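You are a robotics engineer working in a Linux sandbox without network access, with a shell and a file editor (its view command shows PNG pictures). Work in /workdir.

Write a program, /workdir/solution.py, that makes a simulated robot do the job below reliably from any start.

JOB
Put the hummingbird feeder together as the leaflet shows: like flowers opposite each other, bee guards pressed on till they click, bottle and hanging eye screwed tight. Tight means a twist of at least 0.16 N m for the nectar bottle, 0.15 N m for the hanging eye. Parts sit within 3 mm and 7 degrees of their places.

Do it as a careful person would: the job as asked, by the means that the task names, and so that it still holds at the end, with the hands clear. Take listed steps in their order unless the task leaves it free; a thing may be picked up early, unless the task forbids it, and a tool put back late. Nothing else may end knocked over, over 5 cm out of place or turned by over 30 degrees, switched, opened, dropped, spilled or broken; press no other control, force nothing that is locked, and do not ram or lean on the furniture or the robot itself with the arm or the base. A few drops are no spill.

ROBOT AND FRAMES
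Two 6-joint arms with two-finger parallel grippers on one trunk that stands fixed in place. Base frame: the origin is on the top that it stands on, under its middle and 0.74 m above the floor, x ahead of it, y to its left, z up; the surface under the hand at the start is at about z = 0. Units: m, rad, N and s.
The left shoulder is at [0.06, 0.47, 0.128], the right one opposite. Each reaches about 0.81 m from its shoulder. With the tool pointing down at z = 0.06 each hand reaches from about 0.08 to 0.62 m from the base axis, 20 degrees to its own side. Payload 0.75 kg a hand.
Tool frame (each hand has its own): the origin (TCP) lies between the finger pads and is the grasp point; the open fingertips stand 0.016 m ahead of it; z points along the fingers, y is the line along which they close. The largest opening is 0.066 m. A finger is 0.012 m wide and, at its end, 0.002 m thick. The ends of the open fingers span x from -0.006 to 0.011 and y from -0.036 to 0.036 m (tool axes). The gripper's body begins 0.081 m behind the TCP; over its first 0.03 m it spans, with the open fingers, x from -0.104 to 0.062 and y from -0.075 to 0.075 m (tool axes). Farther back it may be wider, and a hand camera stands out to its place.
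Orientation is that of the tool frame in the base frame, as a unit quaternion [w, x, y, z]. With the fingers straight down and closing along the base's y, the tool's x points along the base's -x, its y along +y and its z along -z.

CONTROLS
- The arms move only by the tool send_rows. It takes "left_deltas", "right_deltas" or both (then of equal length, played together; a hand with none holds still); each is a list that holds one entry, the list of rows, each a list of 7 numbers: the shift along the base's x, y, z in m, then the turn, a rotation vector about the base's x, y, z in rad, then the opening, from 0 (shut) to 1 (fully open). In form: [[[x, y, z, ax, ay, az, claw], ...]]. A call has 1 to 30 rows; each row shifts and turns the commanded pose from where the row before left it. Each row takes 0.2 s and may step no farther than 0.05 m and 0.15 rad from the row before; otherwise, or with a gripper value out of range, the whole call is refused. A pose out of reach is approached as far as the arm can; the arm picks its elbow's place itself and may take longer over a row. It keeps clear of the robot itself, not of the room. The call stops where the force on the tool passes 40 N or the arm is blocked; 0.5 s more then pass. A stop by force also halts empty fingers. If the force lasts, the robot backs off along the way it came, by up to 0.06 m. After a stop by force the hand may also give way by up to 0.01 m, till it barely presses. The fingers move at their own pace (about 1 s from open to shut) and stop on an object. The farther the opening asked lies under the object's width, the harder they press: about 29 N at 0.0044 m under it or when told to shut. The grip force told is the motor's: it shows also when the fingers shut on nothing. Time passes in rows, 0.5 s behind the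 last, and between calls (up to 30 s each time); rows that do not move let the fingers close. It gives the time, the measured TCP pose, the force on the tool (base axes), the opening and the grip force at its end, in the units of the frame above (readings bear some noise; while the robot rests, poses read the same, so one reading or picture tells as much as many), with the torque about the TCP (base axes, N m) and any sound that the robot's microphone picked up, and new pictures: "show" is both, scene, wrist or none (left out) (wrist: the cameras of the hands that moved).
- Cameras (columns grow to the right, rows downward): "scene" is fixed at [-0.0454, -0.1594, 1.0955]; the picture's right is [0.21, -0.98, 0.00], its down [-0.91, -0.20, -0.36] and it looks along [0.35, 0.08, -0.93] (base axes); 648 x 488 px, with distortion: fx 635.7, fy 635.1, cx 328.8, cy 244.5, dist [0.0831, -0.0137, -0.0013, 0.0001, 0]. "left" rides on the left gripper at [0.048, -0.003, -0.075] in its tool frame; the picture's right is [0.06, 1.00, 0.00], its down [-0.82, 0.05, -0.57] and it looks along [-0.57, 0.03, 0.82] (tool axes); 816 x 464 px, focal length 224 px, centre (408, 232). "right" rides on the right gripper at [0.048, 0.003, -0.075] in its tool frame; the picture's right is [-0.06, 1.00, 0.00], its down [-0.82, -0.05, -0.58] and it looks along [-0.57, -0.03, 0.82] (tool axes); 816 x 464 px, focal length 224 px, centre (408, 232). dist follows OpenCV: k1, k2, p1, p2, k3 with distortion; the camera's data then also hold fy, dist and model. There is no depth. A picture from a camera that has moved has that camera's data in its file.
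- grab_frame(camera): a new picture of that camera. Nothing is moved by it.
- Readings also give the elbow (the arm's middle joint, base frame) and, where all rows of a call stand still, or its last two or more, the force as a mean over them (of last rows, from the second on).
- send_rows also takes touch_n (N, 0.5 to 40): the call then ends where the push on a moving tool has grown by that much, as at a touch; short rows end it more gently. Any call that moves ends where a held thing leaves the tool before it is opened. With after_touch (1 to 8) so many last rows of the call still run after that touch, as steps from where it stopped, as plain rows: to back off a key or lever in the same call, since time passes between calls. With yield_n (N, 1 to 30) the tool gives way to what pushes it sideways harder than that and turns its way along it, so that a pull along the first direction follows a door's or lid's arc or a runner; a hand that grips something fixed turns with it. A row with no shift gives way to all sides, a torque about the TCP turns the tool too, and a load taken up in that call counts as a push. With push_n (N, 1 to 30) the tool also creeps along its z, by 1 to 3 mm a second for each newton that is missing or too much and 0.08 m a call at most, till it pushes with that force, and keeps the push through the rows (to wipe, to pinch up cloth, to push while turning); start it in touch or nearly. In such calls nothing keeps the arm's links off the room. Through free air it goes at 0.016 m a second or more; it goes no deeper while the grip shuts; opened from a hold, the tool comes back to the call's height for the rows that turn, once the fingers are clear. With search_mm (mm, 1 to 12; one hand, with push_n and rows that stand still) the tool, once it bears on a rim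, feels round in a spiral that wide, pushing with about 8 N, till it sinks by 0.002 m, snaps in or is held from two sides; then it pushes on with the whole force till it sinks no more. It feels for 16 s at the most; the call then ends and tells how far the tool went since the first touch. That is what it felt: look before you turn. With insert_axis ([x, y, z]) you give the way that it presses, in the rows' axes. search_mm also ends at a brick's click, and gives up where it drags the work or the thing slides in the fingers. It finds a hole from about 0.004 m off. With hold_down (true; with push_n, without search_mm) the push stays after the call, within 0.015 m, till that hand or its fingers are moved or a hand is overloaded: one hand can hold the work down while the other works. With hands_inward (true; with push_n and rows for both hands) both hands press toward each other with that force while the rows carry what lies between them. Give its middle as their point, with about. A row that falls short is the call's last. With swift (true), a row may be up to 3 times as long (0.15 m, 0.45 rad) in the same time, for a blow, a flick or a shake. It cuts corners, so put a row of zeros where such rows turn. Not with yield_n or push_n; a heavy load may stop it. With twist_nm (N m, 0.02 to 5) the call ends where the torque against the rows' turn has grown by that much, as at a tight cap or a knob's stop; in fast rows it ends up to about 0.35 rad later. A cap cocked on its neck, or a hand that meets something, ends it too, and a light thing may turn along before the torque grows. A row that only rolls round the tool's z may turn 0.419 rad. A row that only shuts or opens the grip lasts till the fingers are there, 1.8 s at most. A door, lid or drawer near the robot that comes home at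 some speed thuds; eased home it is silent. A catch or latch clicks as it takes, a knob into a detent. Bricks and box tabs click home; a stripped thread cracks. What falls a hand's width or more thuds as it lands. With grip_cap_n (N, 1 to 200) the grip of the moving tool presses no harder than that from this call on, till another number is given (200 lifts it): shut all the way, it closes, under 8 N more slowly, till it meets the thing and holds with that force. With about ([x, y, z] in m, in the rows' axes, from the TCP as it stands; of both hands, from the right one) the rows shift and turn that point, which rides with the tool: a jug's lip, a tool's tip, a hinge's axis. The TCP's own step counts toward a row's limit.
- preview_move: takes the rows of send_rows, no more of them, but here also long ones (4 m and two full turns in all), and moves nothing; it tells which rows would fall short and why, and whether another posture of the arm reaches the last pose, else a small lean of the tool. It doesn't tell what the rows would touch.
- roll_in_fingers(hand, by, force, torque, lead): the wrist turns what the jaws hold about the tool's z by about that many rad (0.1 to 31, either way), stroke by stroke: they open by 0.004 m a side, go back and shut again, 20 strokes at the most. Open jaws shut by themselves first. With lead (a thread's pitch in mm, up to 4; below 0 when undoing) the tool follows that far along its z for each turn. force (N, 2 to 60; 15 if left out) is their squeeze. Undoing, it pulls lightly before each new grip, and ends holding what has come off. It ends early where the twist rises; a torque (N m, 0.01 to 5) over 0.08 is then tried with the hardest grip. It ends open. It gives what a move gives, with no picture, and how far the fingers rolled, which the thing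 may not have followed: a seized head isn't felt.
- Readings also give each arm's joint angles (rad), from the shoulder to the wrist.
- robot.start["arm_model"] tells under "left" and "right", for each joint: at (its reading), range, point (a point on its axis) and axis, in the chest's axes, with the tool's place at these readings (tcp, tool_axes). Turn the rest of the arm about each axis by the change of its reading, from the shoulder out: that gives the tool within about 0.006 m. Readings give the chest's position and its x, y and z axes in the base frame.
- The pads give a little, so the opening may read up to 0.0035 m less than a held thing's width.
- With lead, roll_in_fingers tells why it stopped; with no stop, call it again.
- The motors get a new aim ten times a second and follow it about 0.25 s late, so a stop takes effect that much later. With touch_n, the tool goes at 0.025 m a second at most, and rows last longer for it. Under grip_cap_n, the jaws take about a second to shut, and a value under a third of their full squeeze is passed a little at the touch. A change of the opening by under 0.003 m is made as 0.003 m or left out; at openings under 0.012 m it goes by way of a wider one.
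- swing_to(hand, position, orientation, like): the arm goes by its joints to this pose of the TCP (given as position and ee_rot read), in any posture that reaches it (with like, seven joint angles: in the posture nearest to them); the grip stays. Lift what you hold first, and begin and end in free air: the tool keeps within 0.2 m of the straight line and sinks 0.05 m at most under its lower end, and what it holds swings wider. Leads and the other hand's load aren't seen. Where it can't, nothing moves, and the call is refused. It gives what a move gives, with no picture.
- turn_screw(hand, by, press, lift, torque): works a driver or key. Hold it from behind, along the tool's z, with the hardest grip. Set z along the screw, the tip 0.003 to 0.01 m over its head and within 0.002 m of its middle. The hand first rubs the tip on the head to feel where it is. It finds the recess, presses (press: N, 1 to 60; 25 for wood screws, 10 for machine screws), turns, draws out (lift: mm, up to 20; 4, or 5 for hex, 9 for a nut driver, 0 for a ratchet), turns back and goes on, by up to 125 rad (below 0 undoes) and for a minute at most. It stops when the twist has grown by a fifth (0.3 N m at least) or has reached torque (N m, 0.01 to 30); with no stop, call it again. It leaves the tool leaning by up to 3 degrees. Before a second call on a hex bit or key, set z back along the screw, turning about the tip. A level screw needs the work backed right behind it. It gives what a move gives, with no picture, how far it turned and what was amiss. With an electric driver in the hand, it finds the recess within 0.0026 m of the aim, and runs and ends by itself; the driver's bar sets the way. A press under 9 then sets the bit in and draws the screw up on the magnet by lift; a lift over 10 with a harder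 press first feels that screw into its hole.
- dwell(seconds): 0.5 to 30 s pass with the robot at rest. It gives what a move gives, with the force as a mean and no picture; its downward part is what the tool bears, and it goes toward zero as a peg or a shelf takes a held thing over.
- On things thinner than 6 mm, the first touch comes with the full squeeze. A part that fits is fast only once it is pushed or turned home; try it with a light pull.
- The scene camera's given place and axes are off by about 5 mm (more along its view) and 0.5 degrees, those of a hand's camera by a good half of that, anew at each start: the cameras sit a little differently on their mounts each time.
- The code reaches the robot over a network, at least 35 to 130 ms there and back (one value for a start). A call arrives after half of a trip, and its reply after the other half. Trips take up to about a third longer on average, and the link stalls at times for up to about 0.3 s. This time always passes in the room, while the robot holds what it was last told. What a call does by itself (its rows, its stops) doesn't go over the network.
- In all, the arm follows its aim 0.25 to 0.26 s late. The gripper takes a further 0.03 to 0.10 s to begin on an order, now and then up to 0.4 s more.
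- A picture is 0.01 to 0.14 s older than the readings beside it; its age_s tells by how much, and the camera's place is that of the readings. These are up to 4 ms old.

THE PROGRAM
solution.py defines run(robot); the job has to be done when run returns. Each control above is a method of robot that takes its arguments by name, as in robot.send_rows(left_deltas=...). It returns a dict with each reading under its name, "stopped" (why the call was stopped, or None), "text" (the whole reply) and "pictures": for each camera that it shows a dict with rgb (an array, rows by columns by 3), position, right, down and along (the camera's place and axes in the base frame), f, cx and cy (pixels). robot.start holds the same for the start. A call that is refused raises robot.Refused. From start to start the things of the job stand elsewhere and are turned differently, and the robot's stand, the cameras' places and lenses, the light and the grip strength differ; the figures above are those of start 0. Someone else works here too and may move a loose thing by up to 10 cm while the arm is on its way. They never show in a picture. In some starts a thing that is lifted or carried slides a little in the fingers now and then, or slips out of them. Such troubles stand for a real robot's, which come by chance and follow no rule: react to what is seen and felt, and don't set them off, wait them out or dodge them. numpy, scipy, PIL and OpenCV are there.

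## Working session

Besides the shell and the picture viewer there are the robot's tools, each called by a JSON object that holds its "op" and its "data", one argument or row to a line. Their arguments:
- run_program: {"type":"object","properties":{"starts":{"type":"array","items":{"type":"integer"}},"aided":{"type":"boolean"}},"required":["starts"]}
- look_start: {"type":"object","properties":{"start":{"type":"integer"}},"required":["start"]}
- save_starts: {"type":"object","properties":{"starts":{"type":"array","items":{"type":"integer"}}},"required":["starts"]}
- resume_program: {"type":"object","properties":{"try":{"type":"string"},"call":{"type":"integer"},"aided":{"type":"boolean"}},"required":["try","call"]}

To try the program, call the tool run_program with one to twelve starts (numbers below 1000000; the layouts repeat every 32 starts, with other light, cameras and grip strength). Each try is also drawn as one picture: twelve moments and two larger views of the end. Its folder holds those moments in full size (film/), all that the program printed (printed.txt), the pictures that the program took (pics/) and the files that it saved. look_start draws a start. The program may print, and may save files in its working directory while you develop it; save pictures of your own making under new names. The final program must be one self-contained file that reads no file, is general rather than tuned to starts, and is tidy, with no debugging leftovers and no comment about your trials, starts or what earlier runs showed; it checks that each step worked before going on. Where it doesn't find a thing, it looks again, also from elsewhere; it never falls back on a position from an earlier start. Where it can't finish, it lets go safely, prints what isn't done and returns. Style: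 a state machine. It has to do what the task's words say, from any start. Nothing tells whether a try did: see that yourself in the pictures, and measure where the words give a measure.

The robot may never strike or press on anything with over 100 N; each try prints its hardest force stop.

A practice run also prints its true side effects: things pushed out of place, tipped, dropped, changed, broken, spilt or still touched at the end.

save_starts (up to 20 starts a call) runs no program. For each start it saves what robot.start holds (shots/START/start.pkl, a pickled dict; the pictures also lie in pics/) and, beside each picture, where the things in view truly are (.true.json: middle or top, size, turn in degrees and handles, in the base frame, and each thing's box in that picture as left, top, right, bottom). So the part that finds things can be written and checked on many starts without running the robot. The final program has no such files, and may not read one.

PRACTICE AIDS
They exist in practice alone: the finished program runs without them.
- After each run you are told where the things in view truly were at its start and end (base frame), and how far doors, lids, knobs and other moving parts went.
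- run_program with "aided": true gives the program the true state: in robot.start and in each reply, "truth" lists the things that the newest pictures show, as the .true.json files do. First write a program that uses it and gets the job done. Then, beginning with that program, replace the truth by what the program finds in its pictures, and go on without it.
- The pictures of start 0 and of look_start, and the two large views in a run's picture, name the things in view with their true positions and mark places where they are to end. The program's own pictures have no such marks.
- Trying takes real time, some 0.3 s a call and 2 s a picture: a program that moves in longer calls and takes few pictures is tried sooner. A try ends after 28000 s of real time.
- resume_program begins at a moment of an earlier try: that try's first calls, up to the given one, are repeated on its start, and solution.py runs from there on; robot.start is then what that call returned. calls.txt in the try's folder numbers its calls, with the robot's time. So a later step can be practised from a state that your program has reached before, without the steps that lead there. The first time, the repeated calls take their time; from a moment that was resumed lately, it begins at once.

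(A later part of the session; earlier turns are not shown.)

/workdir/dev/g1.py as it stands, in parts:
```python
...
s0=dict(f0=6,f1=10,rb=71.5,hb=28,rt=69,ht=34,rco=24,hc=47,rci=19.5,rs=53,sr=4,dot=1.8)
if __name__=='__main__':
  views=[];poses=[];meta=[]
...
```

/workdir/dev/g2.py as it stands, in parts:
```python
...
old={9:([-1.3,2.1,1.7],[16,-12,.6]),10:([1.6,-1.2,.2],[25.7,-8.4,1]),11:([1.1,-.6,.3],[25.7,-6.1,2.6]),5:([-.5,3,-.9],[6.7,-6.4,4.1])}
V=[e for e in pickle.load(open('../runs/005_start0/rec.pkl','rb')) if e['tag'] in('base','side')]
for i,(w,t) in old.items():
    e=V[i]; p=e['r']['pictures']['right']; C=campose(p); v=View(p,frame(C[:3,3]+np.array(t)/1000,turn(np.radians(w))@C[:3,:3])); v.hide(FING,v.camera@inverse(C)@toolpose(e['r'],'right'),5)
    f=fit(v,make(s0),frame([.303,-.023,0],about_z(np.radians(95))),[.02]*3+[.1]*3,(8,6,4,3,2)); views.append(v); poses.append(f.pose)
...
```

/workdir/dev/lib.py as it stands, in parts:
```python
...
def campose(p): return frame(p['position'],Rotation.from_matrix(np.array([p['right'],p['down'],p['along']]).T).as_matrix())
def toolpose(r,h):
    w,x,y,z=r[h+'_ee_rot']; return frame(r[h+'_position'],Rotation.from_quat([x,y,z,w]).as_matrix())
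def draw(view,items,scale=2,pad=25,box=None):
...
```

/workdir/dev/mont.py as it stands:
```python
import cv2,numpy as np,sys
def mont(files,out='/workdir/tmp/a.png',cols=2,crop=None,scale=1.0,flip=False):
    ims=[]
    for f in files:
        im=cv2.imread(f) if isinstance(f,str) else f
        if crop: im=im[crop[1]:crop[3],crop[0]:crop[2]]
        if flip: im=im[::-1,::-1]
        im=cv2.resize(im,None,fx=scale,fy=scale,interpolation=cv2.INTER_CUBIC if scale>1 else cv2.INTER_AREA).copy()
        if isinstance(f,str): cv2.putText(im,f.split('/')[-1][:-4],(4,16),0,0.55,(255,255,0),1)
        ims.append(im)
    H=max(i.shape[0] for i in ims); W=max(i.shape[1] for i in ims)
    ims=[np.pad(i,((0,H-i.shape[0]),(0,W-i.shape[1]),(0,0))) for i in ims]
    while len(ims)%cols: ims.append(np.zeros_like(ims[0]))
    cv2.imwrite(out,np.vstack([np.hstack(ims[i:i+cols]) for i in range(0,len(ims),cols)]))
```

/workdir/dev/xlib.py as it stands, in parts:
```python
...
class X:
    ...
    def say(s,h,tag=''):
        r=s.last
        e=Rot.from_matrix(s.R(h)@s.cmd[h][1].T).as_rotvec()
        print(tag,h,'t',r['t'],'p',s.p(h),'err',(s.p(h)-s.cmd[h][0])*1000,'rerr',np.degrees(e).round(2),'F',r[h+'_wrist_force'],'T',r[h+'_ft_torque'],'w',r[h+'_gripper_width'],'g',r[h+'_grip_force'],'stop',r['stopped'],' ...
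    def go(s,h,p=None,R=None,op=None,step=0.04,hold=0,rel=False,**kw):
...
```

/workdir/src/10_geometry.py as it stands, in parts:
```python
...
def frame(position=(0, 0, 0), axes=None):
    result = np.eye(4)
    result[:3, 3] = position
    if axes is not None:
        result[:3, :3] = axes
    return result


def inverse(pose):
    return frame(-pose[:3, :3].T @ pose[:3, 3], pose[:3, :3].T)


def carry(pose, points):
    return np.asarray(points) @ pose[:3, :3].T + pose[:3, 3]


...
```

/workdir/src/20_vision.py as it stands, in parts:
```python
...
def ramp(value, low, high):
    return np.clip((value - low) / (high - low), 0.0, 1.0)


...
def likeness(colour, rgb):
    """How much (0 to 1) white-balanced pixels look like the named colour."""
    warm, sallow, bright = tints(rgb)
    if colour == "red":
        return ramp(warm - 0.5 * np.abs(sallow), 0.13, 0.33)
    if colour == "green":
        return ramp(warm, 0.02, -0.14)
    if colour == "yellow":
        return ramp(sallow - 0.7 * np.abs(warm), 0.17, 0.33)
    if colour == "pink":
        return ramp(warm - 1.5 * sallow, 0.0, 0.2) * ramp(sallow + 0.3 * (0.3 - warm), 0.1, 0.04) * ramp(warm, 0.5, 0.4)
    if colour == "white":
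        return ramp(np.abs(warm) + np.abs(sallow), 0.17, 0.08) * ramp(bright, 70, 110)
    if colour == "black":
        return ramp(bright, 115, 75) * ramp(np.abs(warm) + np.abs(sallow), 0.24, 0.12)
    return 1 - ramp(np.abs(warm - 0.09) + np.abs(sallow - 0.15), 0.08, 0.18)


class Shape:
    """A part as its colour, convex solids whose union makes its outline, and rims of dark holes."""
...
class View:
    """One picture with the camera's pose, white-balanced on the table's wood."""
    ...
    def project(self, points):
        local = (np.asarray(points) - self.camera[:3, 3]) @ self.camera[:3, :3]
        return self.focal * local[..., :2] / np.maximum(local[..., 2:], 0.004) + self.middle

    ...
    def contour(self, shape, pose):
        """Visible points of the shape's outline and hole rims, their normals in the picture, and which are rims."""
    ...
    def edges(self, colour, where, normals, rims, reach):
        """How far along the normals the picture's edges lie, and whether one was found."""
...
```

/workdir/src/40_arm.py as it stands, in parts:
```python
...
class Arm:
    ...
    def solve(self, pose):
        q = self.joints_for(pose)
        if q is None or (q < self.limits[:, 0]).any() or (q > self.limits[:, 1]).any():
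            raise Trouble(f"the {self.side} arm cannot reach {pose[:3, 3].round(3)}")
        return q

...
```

View /workdir/tmp/a.png

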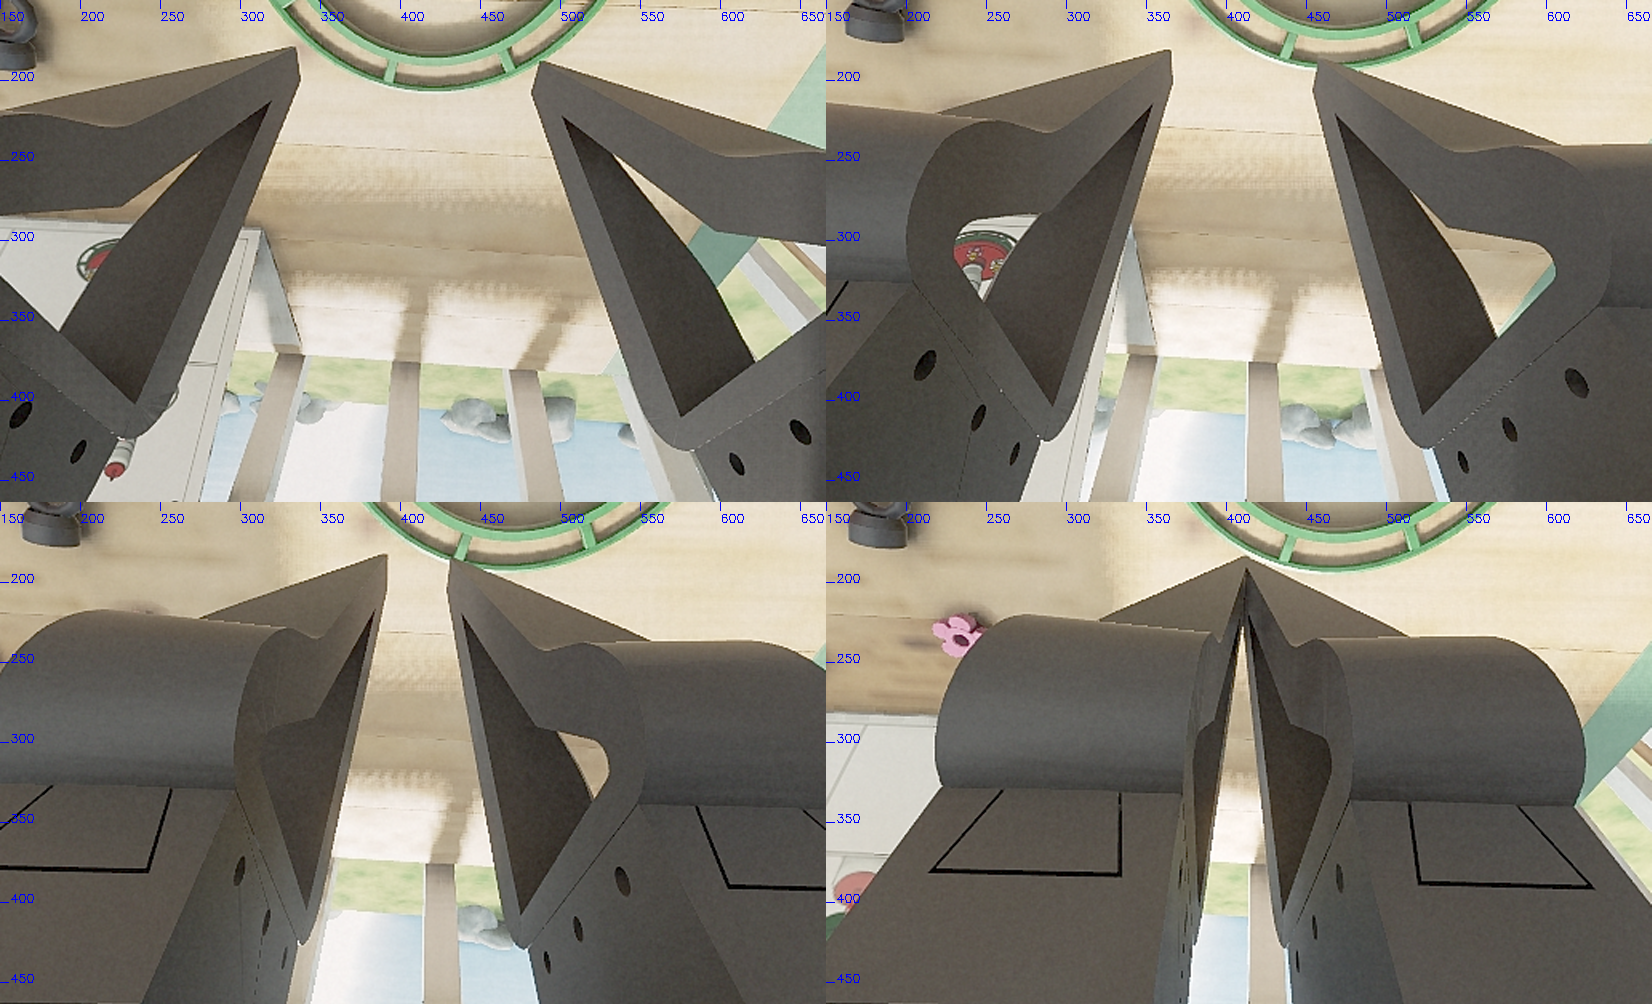

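```bash
cd /workdir; python3 - <<'E'
import re
s=open('src/20_vision.py').read()
s=s.replace('''    if colour == "black":''','''    if colour == "dark":
        return ramp(bright, 150, 90)
    if colour == "black":''')
open('src/20_vision.py','w').write(s)
E
cd dev; cat > g4.py <<'E'
from lib import *
def fingers(s,w):
    s={k:v/1000 for k,v in s.items()}; out=[]
    for y in (-1,1):
        P=np.array([[s['xa'],s['y0'],s['zt']],[s['xc'],s['y0'],s['zt']],[s['xa'],s['y0']+s['t'],s['zt']],[s['xb'],s['yb'],-.04],[s['xd'],s['yd'],-.04],[s['xd'],s['yb'],-.04]]); P[:,1]=y*(P[:,1]+w/2); out.append(P)
    return out
s0=dict(xa=6,xc=-6,y0=0,zt=16,t=2,xb=22,yb=22,xd=-25,yd=0)
if __name__=='__main__':
  items=[]
  for st in range(32):
    d=pickle.load(open(f'../shots/{st}/start.pkl','rb'))
    for h in ('left','right'): items.append([(d,h)])
  items.append([(e['r'],'left') for e in pickle.load(open('../runs/005_start0/rec.pkl','rb')) if e['tag']=='op'][:4])
  V=[]
  for g,it in enumerate(items):
    for d,h in it:
        p=d['pictures'][h]; v=View(p,campose(p)); v.camera=inverse(toolpose(d,h))@v.camera; v.hidden[215:,:300]=1; v.hidden[225:,520:]=1; v.hidden[300:]=1; V.append((g,v,d[h+'_gripper_width']))
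  s=dict(s0); T=np.zeros((len(items),3)); names=list(s0)
  for reach in (14,10,6,4,3,2,2):
    rows=[];rhs=[];ws=[]
    for g,v,w in V:
        sh=Shape('dark',fingers(s,w)); pose=frame(T[g]/1000); P,n,r=v.contour(sh,pose); u=v.project(carry(pose,P)); o,ok=v.edges('dark',u,n,r,reach); P,n,u,o=P[ok],n[ok],u[ok],o[ok]
        J=np.zeros((len(P),len(names)+3*len(items))); Vv=np.vstack(sh.solids)
        # barycentric along nearest hull edge
        pairs=[(a,b) for k in (0,6) for a in range(k,k+6) for b in range(a+1,k+6)]; a=Vv[[p[0] for p in pairs]]; dd=Vv[[p[1] for p in pairs]]-a
        t=np.clip(((P[:,None]-a)*dd).sum(-1)/(dd**2).sum(-1),0,1); k=np.argmin(((a+t[...,None]*dd-P[:,None])**2).sum(-1),1); t=t[np.arange(len(P)),k][:,None]; pr=np.array(pairs)[k]
        for j,nm in enumerate(names):
            d=np.vstack(fingers(dict(s,**{nm:s[nm]+.01}),w))-Vv; J[:,j]=np.sum((v.project(carry(pose,P+d[pr[:,0]]*(1-t)+d[pr[:,1]]*t))-u)*n,1)/.01
        for j in range(3): J[:,len(names)+3*g+j]=np.sum((v.project(carry(pose,P+np.eye(3)[j]*1e-5))-u)*n,1)/.01
        rows.append(J); rhs.append(o); ws.append((1 if g<64 else 4)/(1+(o/(reach/2))**2)**2)
    J=np.vstack(rows); o=np.concatenate(rhs); w=np.concatenate(ws)*.5
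    pw=np.r_[np.full(len(names),1/100),np.full(T.size,1/9)]; x0=np.r_[[s0[k]-s[k] for k in names],-T.ravel()]
    d=np.linalg.solve(J.T@(J*w[:,None])+np.diag(pw),J.T@(w*o)+pw*x0)
    for j,k in enumerate(names): s[k]+=d[j]
    T+=d[len(names):].reshape(-1,3)
  print({k:round(float(v),2) for k,v in s.items()},np.median(abs(o)),T.std(0))
  for st in (0,4,7,27): print(st,-T[2*st],-T[2*st+1])
  print(-T[64])
  mont([draw(v,[(Shape('dark',fingers(s,w)),frame(T[g]/1000))],2,box=(200,150,620,320)) for g,v,w in (V[1],V[19],V[57],V[65])])
E
python3 g4.py
```

```text
{'xa': 8.38, 'xc': -1.5, 'y0': -0.13, 'zt': 15.17, 't': 1.68, 'xb': 19.12, 'yb': 27.0, 'xd': -21.42, 'yd': 5.4} 0.1852586269378662 [2.2403 1.6797 2.8627]
0 [-0.7247 -1.6728 -0.4675] [-1.3063 -0.2507  0.0702]
4 [-0.6374  0.8724  0.0324] [2.3211 2.1069 0.8476]
7 [ 2.6287 -0.0716 -1.732 ] [ 0.8364 -1.336  -4.901 ]
27 [-1.4973 -0.6187  2.4299] [-1.2807 -1.2256 -0.8107]
[-0.5255 -1.9114  0.3019]
```

View /workdir/tmp/a.png

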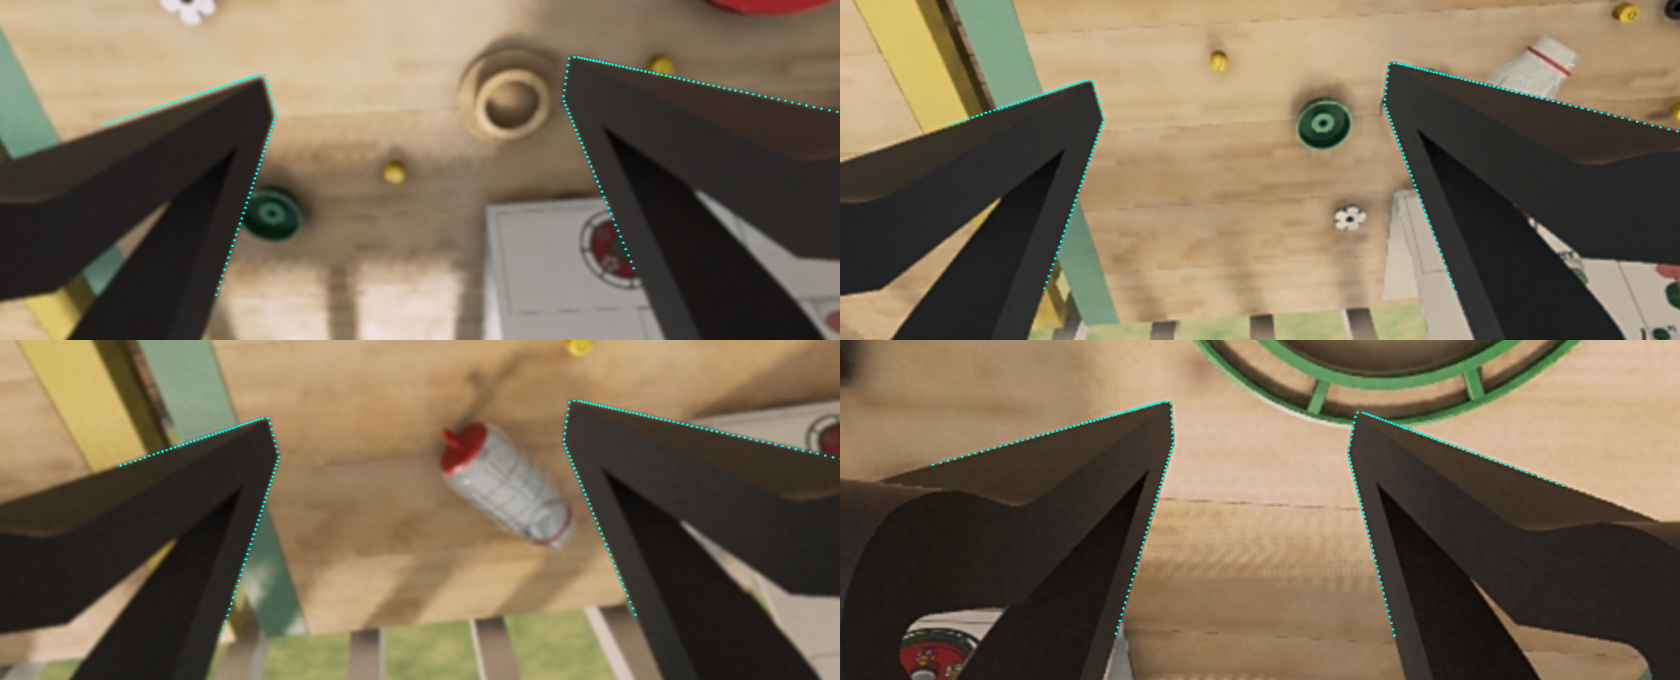

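```bash
cd /workdir; ls; ls src dev runs; cat src/10_geometry.py src/20_vision.py src/40_arm.py
```

```text
dev
pics
runs
shots
solution.py
src
start0
tmp
dev:
ba.py
ba2.py
e1.py
e2.py
e3.py
e4.py
g1.py
g2.py
g3.py
g4.py
lib.py
mont.py
xlib.py

runs:
002_start1
004_start0
005_start0
006_start27
006_start4
006_start7
007_start4

src:
10_geometry.py
20_vision.py
40_arm.py
import math

import cv2
import numpy as np
from scipy.spatial.transform import Rotation

UP = np.array([0.0, 0.0, 1.0])


# ---------------------------------------------------------------- geometry

def turn(vector):
    return cv2.Rodrigues(np.asarray(vector, float))[0]


def turn_of(matrix):
    return Rotation.from_matrix(matrix).as_rotvec()


def about_y(angle):
    c, s = math.cos(angle), math.sin(angle)
    return np.array([[c, 0.0, s], [0.0, 1.0, 0.0], [-s, 0.0, c]])


def about_z(angle):
    c, s = math.cos(angle), math.sin(angle)
    return np.array([[c, -s, 0.0], [s, c, 0.0], [0.0, 0.0, 1.0]])


def frame(position=(0, 0, 0), axes=None):
    result = np.eye(4)
    result[:3, 3] = position
    if axes is not None:
        result[:3, :3] = axes
    return result


def inverse(pose):
    return frame(-pose[:3, :3].T @ pose[:3, 3], pose[:3, :3].T)


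def carry(pose, points):
    return np.asarray(points) @ pose[:3, :3].T + pose[:3, 3]


def shifted(pose, shift):
    return frame(pose[:3, 3] + shift, pose[:3, :3])


def norm(vector):
    return float(np.linalg.norm(vector))


def unit(vector):
    return np.asarray(vector, float) / max(norm(vector), 1e-12)


def wrap(angle, period=2 * math.pi):
    return (angle + period / 2) % period - period / 2


def heading(vector):
    return math.atan2(vector[1], vector[0])


def angle_between(a, b):
    return math.atan2(norm(np.cross(a, b)), float(np.dot(a, b)))


def bend(a, b):
    """The smallest turn that takes direction a to direction b."""
    return turn(unit(np.cross(a, b)) * angle_between(a, b))


def hand_axes(yaw, pitch=0.0):
    """Fingers down, camera looking along the heading yaw; pitch points the fingers that way too."""
    return about_z(yaw) @ about_y(math.pi - pitch)


# ------------------------------------------------------------------ vision

WOOD = np.array([190.0, 157.0, 116.0], np.float32)


def ramp(value, low, high):
    return np.clip((value - low) / (high - low), 0.0, 1.0)


def tints(rgb):
    r, g, b = rgb[..., 0], rgb[..., 1], rgb[..., 2]
    return (r - g) / (r + g + 12), (g - b) / (g + b + 12), rgb.max(axis=-1)


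def likeness(colour, rgb):
    """How much (0 to 1) white-balanced pixels look like the named colour."""
    warm, sallow, bright = tints(rgb)
    if colour == "red":
        return ramp(warm - 0.5 * np.abs(sallow), 0.13, 0.33)
    if colour == "green":
        return ramp(warm, 0.02, -0.14)
    if colour == "yellow":
        return ramp(sallow - 0.7 * np.abs(warm), 0.17, 0.33)
    if colour == "pink":
        return ramp(warm - 1.5 * sallow, 0.0, 0.2) * ramp(sallow + 0.3 * (0.3 - warm), 0.1, 0.04) * ramp(warm, 0.5, 0.4)
    if colour == "white":
        return ramp(np.abs(warm) + np.abs(sallow), 0.17, 0.08) * ramp(bright, 70, 110)
    if colour == "dark":
        return ramp(bright, 150, 90)
    if colour == "black":
        return ramp(bright, 115, 75) * ramp(np.abs(warm) + np.abs(sallow), 0.24, 0.12)
    return 1 - ramp(np.abs(warm - 0.09) + np.abs(sallow - 0.15), 0.08, 0.18)


class Shape:
    """A part as its colour, convex solids whose union makes its outline, and rims of dark holes."""

    def __init__(self, colour, solids, holes=()):
        self.colour, self.solids, self.holes = colour, solids, holes


def circle(radius, z, centre=(0.0, 0.0), count=48):
    a = np.linspace(0, 2 * math.pi, count, endpoint=False)
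    return np.stack([centre[0] + radius * np.cos(a), centre[1] + radius * np.sin(a), np.full(count, z)], axis=1)


def lathe(profile, centre=(0.0, 0.0), count=48):
    return np.vstack([circle(radius, z, centre, count) for radius, z in profile])


class View:
    """One picture with the camera's pose, white-balanced on the table's wood."""

    def __init__(self, picture, camera):
        self.camera, self.focal = camera, picture["f"]
        self.middle = np.array([picture["cx"], picture["cy"]]) - 0.5
        rgb = np.asarray(picture["rgb"], np.float32)
        self.size = np.array(rgb.shape[1::-1])
        self.rgb = cv2.GaussianBlur(rgb, (0, 0), 0.6) * (WOOD / self.wood_in(rgb))
        self.hidden = np.zeros(rgb.shape[:2], np.uint8)

    def wood_in(self, rgb):
        v, u = np.mgrid[2:rgb.shape[0]:6, 2:rgb.shape[1]:6]
        pixels, spots = rgb[v, u].reshape(-1, 3), self.on_level(np.stack([u.ravel(), v.ravel()], 1), 0.0)
        warm, sallow, bright = tints(pixels)
        keep = ((np.abs(spots[:, 0] - 0.3) < 0.35) & (np.abs(spots[:, 1]) < 0.55) & (bright > 75)
                & (np.abs(warm - 0.06) < 0.14) & (sallow > -0.06) & (sallow < 0.35))
        return np.median(pixels[keep], axis=0) if keep.sum() > 200 else WOOD

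    def project(self, points):
        local = (np.asarray(points) - self.camera[:3, 3]) @ self.camera[:3, :3]
        return self.focal * local[..., :2] / np.maximum(local[..., 2:], 0.004) + self.middle

    def rays(self, pixels):
        flat = (np.asarray(pixels, float) - self.middle) / self.focal
        return np.concatenate([flat, np.ones(flat.shape[:-1] + (1,))], axis=-1) @ self.camera[:3, :3].T

    def on_level(self, pixels, z):
        rays = self.rays(pixels)
        return self.camera[:3, 3] + rays * (z - self.camera[2, 3]) / np.minimum(rays[..., 2:], -1e-6)

    def sample(self, pixels, image=None):
        grid = pixels.astype(np.float32)
        return cv2.remap(self.rgb if image is None else image, grid[..., 0], grid[..., 1], cv2.INTER_LINEAR,
                         borderMode=cv2.BORDER_REPLICATE)

    def marked(self, mask, pixels):
        """Whether pixels lie in the mask or outside of the picture."""
        whole = np.round(pixels).astype(int)
        inside = np.clip(whole, 0, self.size - 1)
        return (mask[inside[..., 1], inside[..., 0]] > 0) | (whole != inside).any(axis=-1)

    def outline_of(self, solids, pose):
        mask = np.zeros_like(self.hidden)
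        for solid in solids:
            hull = cv2.convexHull(np.clip(self.project(carry(pose, solid)), -4000, 4000).astype(np.float32))
            cv2.fillConvexPoly(mask, np.round(hull[:, 0] * 16).astype(np.int32), 1, shift=4)
        return mask

    def hide(self, solids, pose, margin=2):
        self.hidden |= cv2.dilate(self.outline_of(solids, pose), np.ones((2 * margin + 1,) * 2, np.uint8))

    def contour(self, shape, pose):
        """Visible points of the shape's outline and hole rims, their normals in the picture, and which are rims."""
        mask = self.outline_of(shape.solids, pose)
        points, normals, rims = [], [], []
        for solid, is_rim in [(s, False) for s in shape.solids] + [(h, True) for h in shape.holes]:
            flat = np.clip(self.project(carry(pose, solid)), -4000, 4000)
            corner = cv2.convexHull(flat.astype(np.float32), returnPoints=False)[:, 0]
            after = np.roll(corner, -1)
            sides = flat[after] - flat[corner]
            lengths = np.linalg.norm(sides, axis=1) + 1e-9
            ends = np.cumsum(lengths)
            marks = np.linspace(0, ends[-1], int(np.clip(ends[-1] / 2.5, 10, 200)), endpoint=False)
            side = np.searchsorted(ends, marks, side="right")
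            share = (1 - (ends[side] - marks) / lengths[side])[:, None]
            point = solid[corner[side]] * (1 - share) + solid[after[side]] * share
            normal = sides[side][:, ::-1] * [1, -1] / lengths[side, None]
            where = self.project(carry(pose, point))
            normal *= np.sign(np.sum(normal * (where - flat[corner].mean(axis=0)), axis=1))[:, None]
            seen = ~(self.marked(self.hidden, where + 2 * normal) | self.marked(self.hidden, where - 2 * normal))
            if not is_rim:
                seen &= ~self.marked(mask, where + 1.8 * normal)
            points.append(point[seen])
            normals.append(normal[seen])
            rims.append(np.full(seen.sum(), is_rim))
        return np.vstack(points), np.vstack(normals), np.concatenate(rims)

    def edges(self, colour, where, normals, rims, reach):
        """How far along the normals the picture's edges lie, and whether one was found."""
        span = 5
        steps = np.arange(-2 * reach - span - 2, 2 * reach + span + 3) / 2
        line = where[:, None] + steps[:, None] * normals[:, None]
        rgb = self.sample(line)
        like, light = likeness(colour, rgb), np.log(rgb.max(axis=-1) + 15)
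        signal = np.where(rims[:, None], -1.6 * light, like)
        total = np.cumsum(np.pad(signal, ((0, 0), (1, 0))), axis=1)
        k = np.arange(span + 2, len(steps) - span - 2)
        drop = (total[:, k] - total[:, k - span] - total[:, k + span + 1] + total[:, k + 1]) / span
        drop = np.where(rims[:, None], drop * like[:, k + span], drop)
        blocked = self.marked(self.hidden, line)
        drop *= ~(blocked[:, k - span] | blocked[:, k + span])
        best = np.argmax(drop * np.exp(-0.5 * (steps[k] / (1.2 * reach)) ** 2), axis=1)
        rows = np.arange(len(where))
        found, centre = drop[rows, best] > 0.25, k[best]
        window = rgb[rows[:, None], centre[:, None] + np.arange(-span, span + 1)]
        inner, outer = window[:, :2].mean(axis=1), window[:, -2:].mean(axis=1)
        contrast = np.sum((inner - outer) ** 2, axis=1)
        mix = np.clip(np.einsum("nsc,nc->ns", window - outer[:, None], inner - outer) / (contrast[:, None] + 1), 0, 1)
        return steps[centre] + (mix.sum(axis=1) - span - 0.5) / 2, found & (contrast > 150)


class Fit:
    """A pose with the share of the visible contour that agrees with it, and how much of it was visible."""

    def __init__(self, pose, agreement=0.0, points=0, spread=None):
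        self.pose, self.agreement, self.points, self.spread = pose, agreement, points, spread

    def good(self, agreement=0.55, points=16):
        return self.agreement >= agreement and self.points >= points


def fit(view, shape, guess, doubt, reaches=(8, 4, 2, 2), prior=None):
    """Moves a shape onto the picture's edges. doubt: sigmas of its shift and turn, in its own axes, about prior."""
    pose, prior = guess, guess if prior is None else prior
    weight = np.diag(1 / np.square(doubt))
    for reach in reaches:
        points, normals, rims = view.contour(shape, pose)
        if len(points) < 6:
            return Fit(guess)
        where = view.project(carry(pose, points))
        offsets, found = view.edges(shape.colour, where, normals, rims, reach)
        if found.sum() < 5:
            return Fit(guess, 0.0, len(points))
        target = (where + offsets[:, None] * normals)[found]
        model, normal = points[found], normals[found]
        for scale in (reach, reach / 2, reach / 3):
            now = view.project(carry(pose, model))
            miss = np.sum((target - now) * normal, axis=1)
            moves = [np.broadcast_to(axis, model.shape) for axis in np.eye(3)] + [np.cross(a, model) for a in np.eye(3)]
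            slope = np.stack([np.sum((view.project(carry(pose, model + 1e-5 * m)) - now) * normal, axis=1) / 1e-5
                              for m in moves], axis=1)
            trust = 0.5 / (1 + (miss / scale) ** 2) ** 2
            back = inverse(pose) @ prior
            gain = slope.T @ (slope * trust[:, None]) + weight
            change = np.linalg.solve(gain, slope.T @ (trust * miss) + weight @ np.r_[back[:3, 3], turn_of(back[:3, :3])])
            pose = pose @ frame(change[:3], turn(change[3:]))
    miss = np.sum((target - view.project(carry(pose, model))) * normal, axis=1)
    return Fit(pose, float(np.sum(np.abs(miss) < 1.2)) / len(points), len(points), np.linalg.inv(gain))


# -------------------------------------------------------------------- arms

UPPER_ARM, UPPER_BEND = math.hypot(0.05955, 0.3), math.atan2(0.05955, 0.3)
FOREARM, WRIST_TO_TCP = 0.3, 0.1997
FULL_OPENING = 0.066


class Trouble(Exception):
    """A step did not come out as it should."""


class Arm:
    """One arm: kinematics, the commanded joints, and moves that allow for the joints' friction."""

    def __init__(self, link, side):
        self.link, self.side = link, side
        model = link.reply["arm_model"][side]
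        self.sense = math.copysign(1.0, model["axis"][0][2])
        self.shoulder = np.array(model["point"][1]) + link.reply["chest position"]
        self.limits = np.delete(np.array(model["range"]), 2, axis=0)
        self.aim = self.joints
        self.opening = FULL_OPENING
        self.lead = np.array([[-3, -22, -20, -8, -6, -4], [3, 14, 4, 8, 6, 4]]) / 1000

    def reading(self, name):
        return np.array(self.link.reply[f"{self.side}_{name}"])

    @property
    def pose(self):
        w, x, y, z = self.reading("ee_rot")
        return frame(self.reading("position"), Rotation.from_quat([x, y, z, w]).as_matrix())

    @property
    def joints(self):
        rough = np.delete(self.reading("joint angles"), 2)
        fine = self.joints_for(self.pose, rough)
        return fine if fine is not None and np.abs(fine - rough).max() < 0.02 else rough

    @property
    def width(self):
        return float(self.reading("gripper_width"))

    def pose_at(self, q):
        upper, fore = q[1] + UPPER_BEND, q[1] + q[2]
        waist = about_z(self.sense * q[0])
        wrist = self.shoulder + waist @ [UPPER_ARM * math.sin(upper) + FOREARM * math.sin(fore), 0,
                                         UPPER_ARM * math.cos(upper) + FOREARM * math.cos(fore)]
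        axes = waist @ about_y(fore) @ about_z(self.sense * q[3]) @ about_y(q[4]) @ about_z(self.sense * q[5])
        return frame(wrist + WRIST_TO_TCP * axes[:, 2], axes)

    def joints_for(self, pose, near=None):
        """The joints for a pose, limits aside; the wrist is bent the way that it is in near."""
        wrist = pose[:3, 3] - WRIST_TO_TCP * pose[:3, 2] - self.shoulder
        span = norm(wrist)
        if not 0.05 < span < UPPER_ARM + FOREARM - 0.001:
            return None
        waist, slope = heading(wrist), math.atan2(norm(wrist[:2]), wrist[2])
        upper = slope - math.acos((UPPER_ARM ** 2 + span ** 2 - FOREARM ** 2) / (2 * UPPER_ARM * span))
        fore = slope + math.acos((FOREARM ** 2 + span ** 2 - UPPER_ARM ** 2) / (2 * FOREARM * span))
        rest = (about_z(waist) @ about_y(fore)).T @ pose[:3, :3]
        way = -1 if near is not None and near[4] < 0 else 1
        return np.array([self.sense * waist, upper - UPPER_BEND, fore - upper + UPPER_BEND,
                         self.sense * math.atan2(way * rest[1, 2], way * rest[0, 2]),
                         way * math.acos(min(1.0, max(-1.0, rest[2, 2]))),
                         self.sense * math.atan2(way * rest[2, 1], -way * rest[2, 0])])

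    def ease(self, pose):
        """How far (rad) a pose is from the joints' ends and from a straight elbow or wrist."""
        q = self.joints_for(pose)
        if q is None:
            return -1.0
        return min((q - self.limits[:, 0]).min(), (self.limits[:, 1] - q).min(),
                   q[2] - 0.4, q[4] - 0.2, 2.85 - q[2])

    def solve(self, pose):
        q = self.joints_for(pose)
        if q is None or (q < self.limits[:, 0]).any() or (q > self.limits[:, 1]).any():
            raise Trouble(f"the {self.side} arm cannot reach {pose[:3, 3].round(3)}")
        return q

    def row(self, start, end):
        a, b = self.pose_at(start), self.pose_at(end)
        return [*map(float, b[:3, 3] - a[:3, 3]), *map(float, turn_of(b[:3, :3] @ a[:3, :3].T)),
                self.opening / FULL_OPENING]

    def send(self, aims, **options):
        """Plays the commanded joints in order; gives why it stopped, or None."""
        for first in range(0, len(aims), 30):
            part, before = aims[first:first + 30], self.joints
            rows = [self.row(a, b) for a, b in zip([self.aim] + part, part)]
            reply = self.link.call("send_rows", **{f"{self.side}_deltas": [rows]}, **options)
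            stopped = reply["stopped"] or ("out of reach" if "out of reach" in reply["text"] else None)
            if stopped:
                self.aim = self.joints
                return stopped
            self.aim = part[-1]
            if not options:
                self.learn_lead(self.joints - before)
        return None

    def learn_lead(self, moved):
        lead = np.clip(self.aim - self.joints, -0.05, 0.05)
        for j in np.flatnonzero(np.abs(moved) > 0.003):
            self.lead[int(moved[j] > 0), j] += 0.6 * (lead[j] - self.lead[int(moved[j] > 0), j])

    def leading(self, goal, share=1.0):
        """The commanded joints that bring the real ones to the goal against their friction."""
        now = self.joints
        way = np.sign(goal - now)
        middle, half = self.lead.mean(axis=0), np.maximum(self.lead[1] - self.lead[0], 0) / 2
        lead = way * np.maximum(way * middle + share * half, way * np.clip(self.aim - now, -0.06, 0.06))
        return np.where(np.abs(goal - now) > 0.0006, goal + lead, self.aim)

    def steps(self, start, end, step):
        for count in range(1, 200):
            path = [start + (end - start) * k / count for k in range(count + 1)]
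            rows = [self.row(a, b) for a, b in zip(path, path[1:])]
            if (np.abs(end - start).max() / count < 0.14
                    and all(norm(r[:3]) <= step and norm(r[3:6]) <= 0.14 for r in rows)):
                return path[1:]

    def travel(self, *poses, step=0.04):
        """Goes through free air, by the joints, through the poses."""
        goals = [self.solve(pose) for pose in poses]
        if len(goals) == 1:
            goals = [self.leading(goals[0], 0.7)]
        aims = [self.aim]
        for goal in goals:
            aims += self.steps(aims[-1], goal, step)
        stopped = self.send(aims[1:])
        if stopped:
            raise Trouble(f"the {self.side} arm was stopped on its way: {stopped}")

    def settle(self, pose, within=0.0005, tries=6):
        """Creeps up to a pose nearby."""
        goal = self.solve(pose)
        for _ in range(tries):
            now = self.pose
            if norm(now[:3, 3] - pose[:3, 3]) < within and norm(turn_of(now[:3, :3] @ pose[:3, :3].T)) < 20 * within:
                break
            stopped = self.send(self.steps(self.aim, self.leading(goal, 0.7), 0.02))
            if stopped:
                raise Trouble(f"the {self.side} arm was stopped: {stopped}")

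    def grip(self, opening, rows=1, **options):
        self.opening = min(max(opening, 0.0), FULL_OPENING)
        return self.send([self.aim] * rows, **options)


class Link:
    """Keeps the robot's newest readings."""

    def __init__(self, robot):
        self.robot, self.reply = robot, dict(robot.start)

    def call(self, name, **arguments):
        try:
            reply = getattr(self.robot, name)(**arguments)
        except self.robot.Refused as refusal:
            raise Trouble(f"{name} was refused: {refusal}") from refusal
        self.reply.update(reply)
        return reply
```

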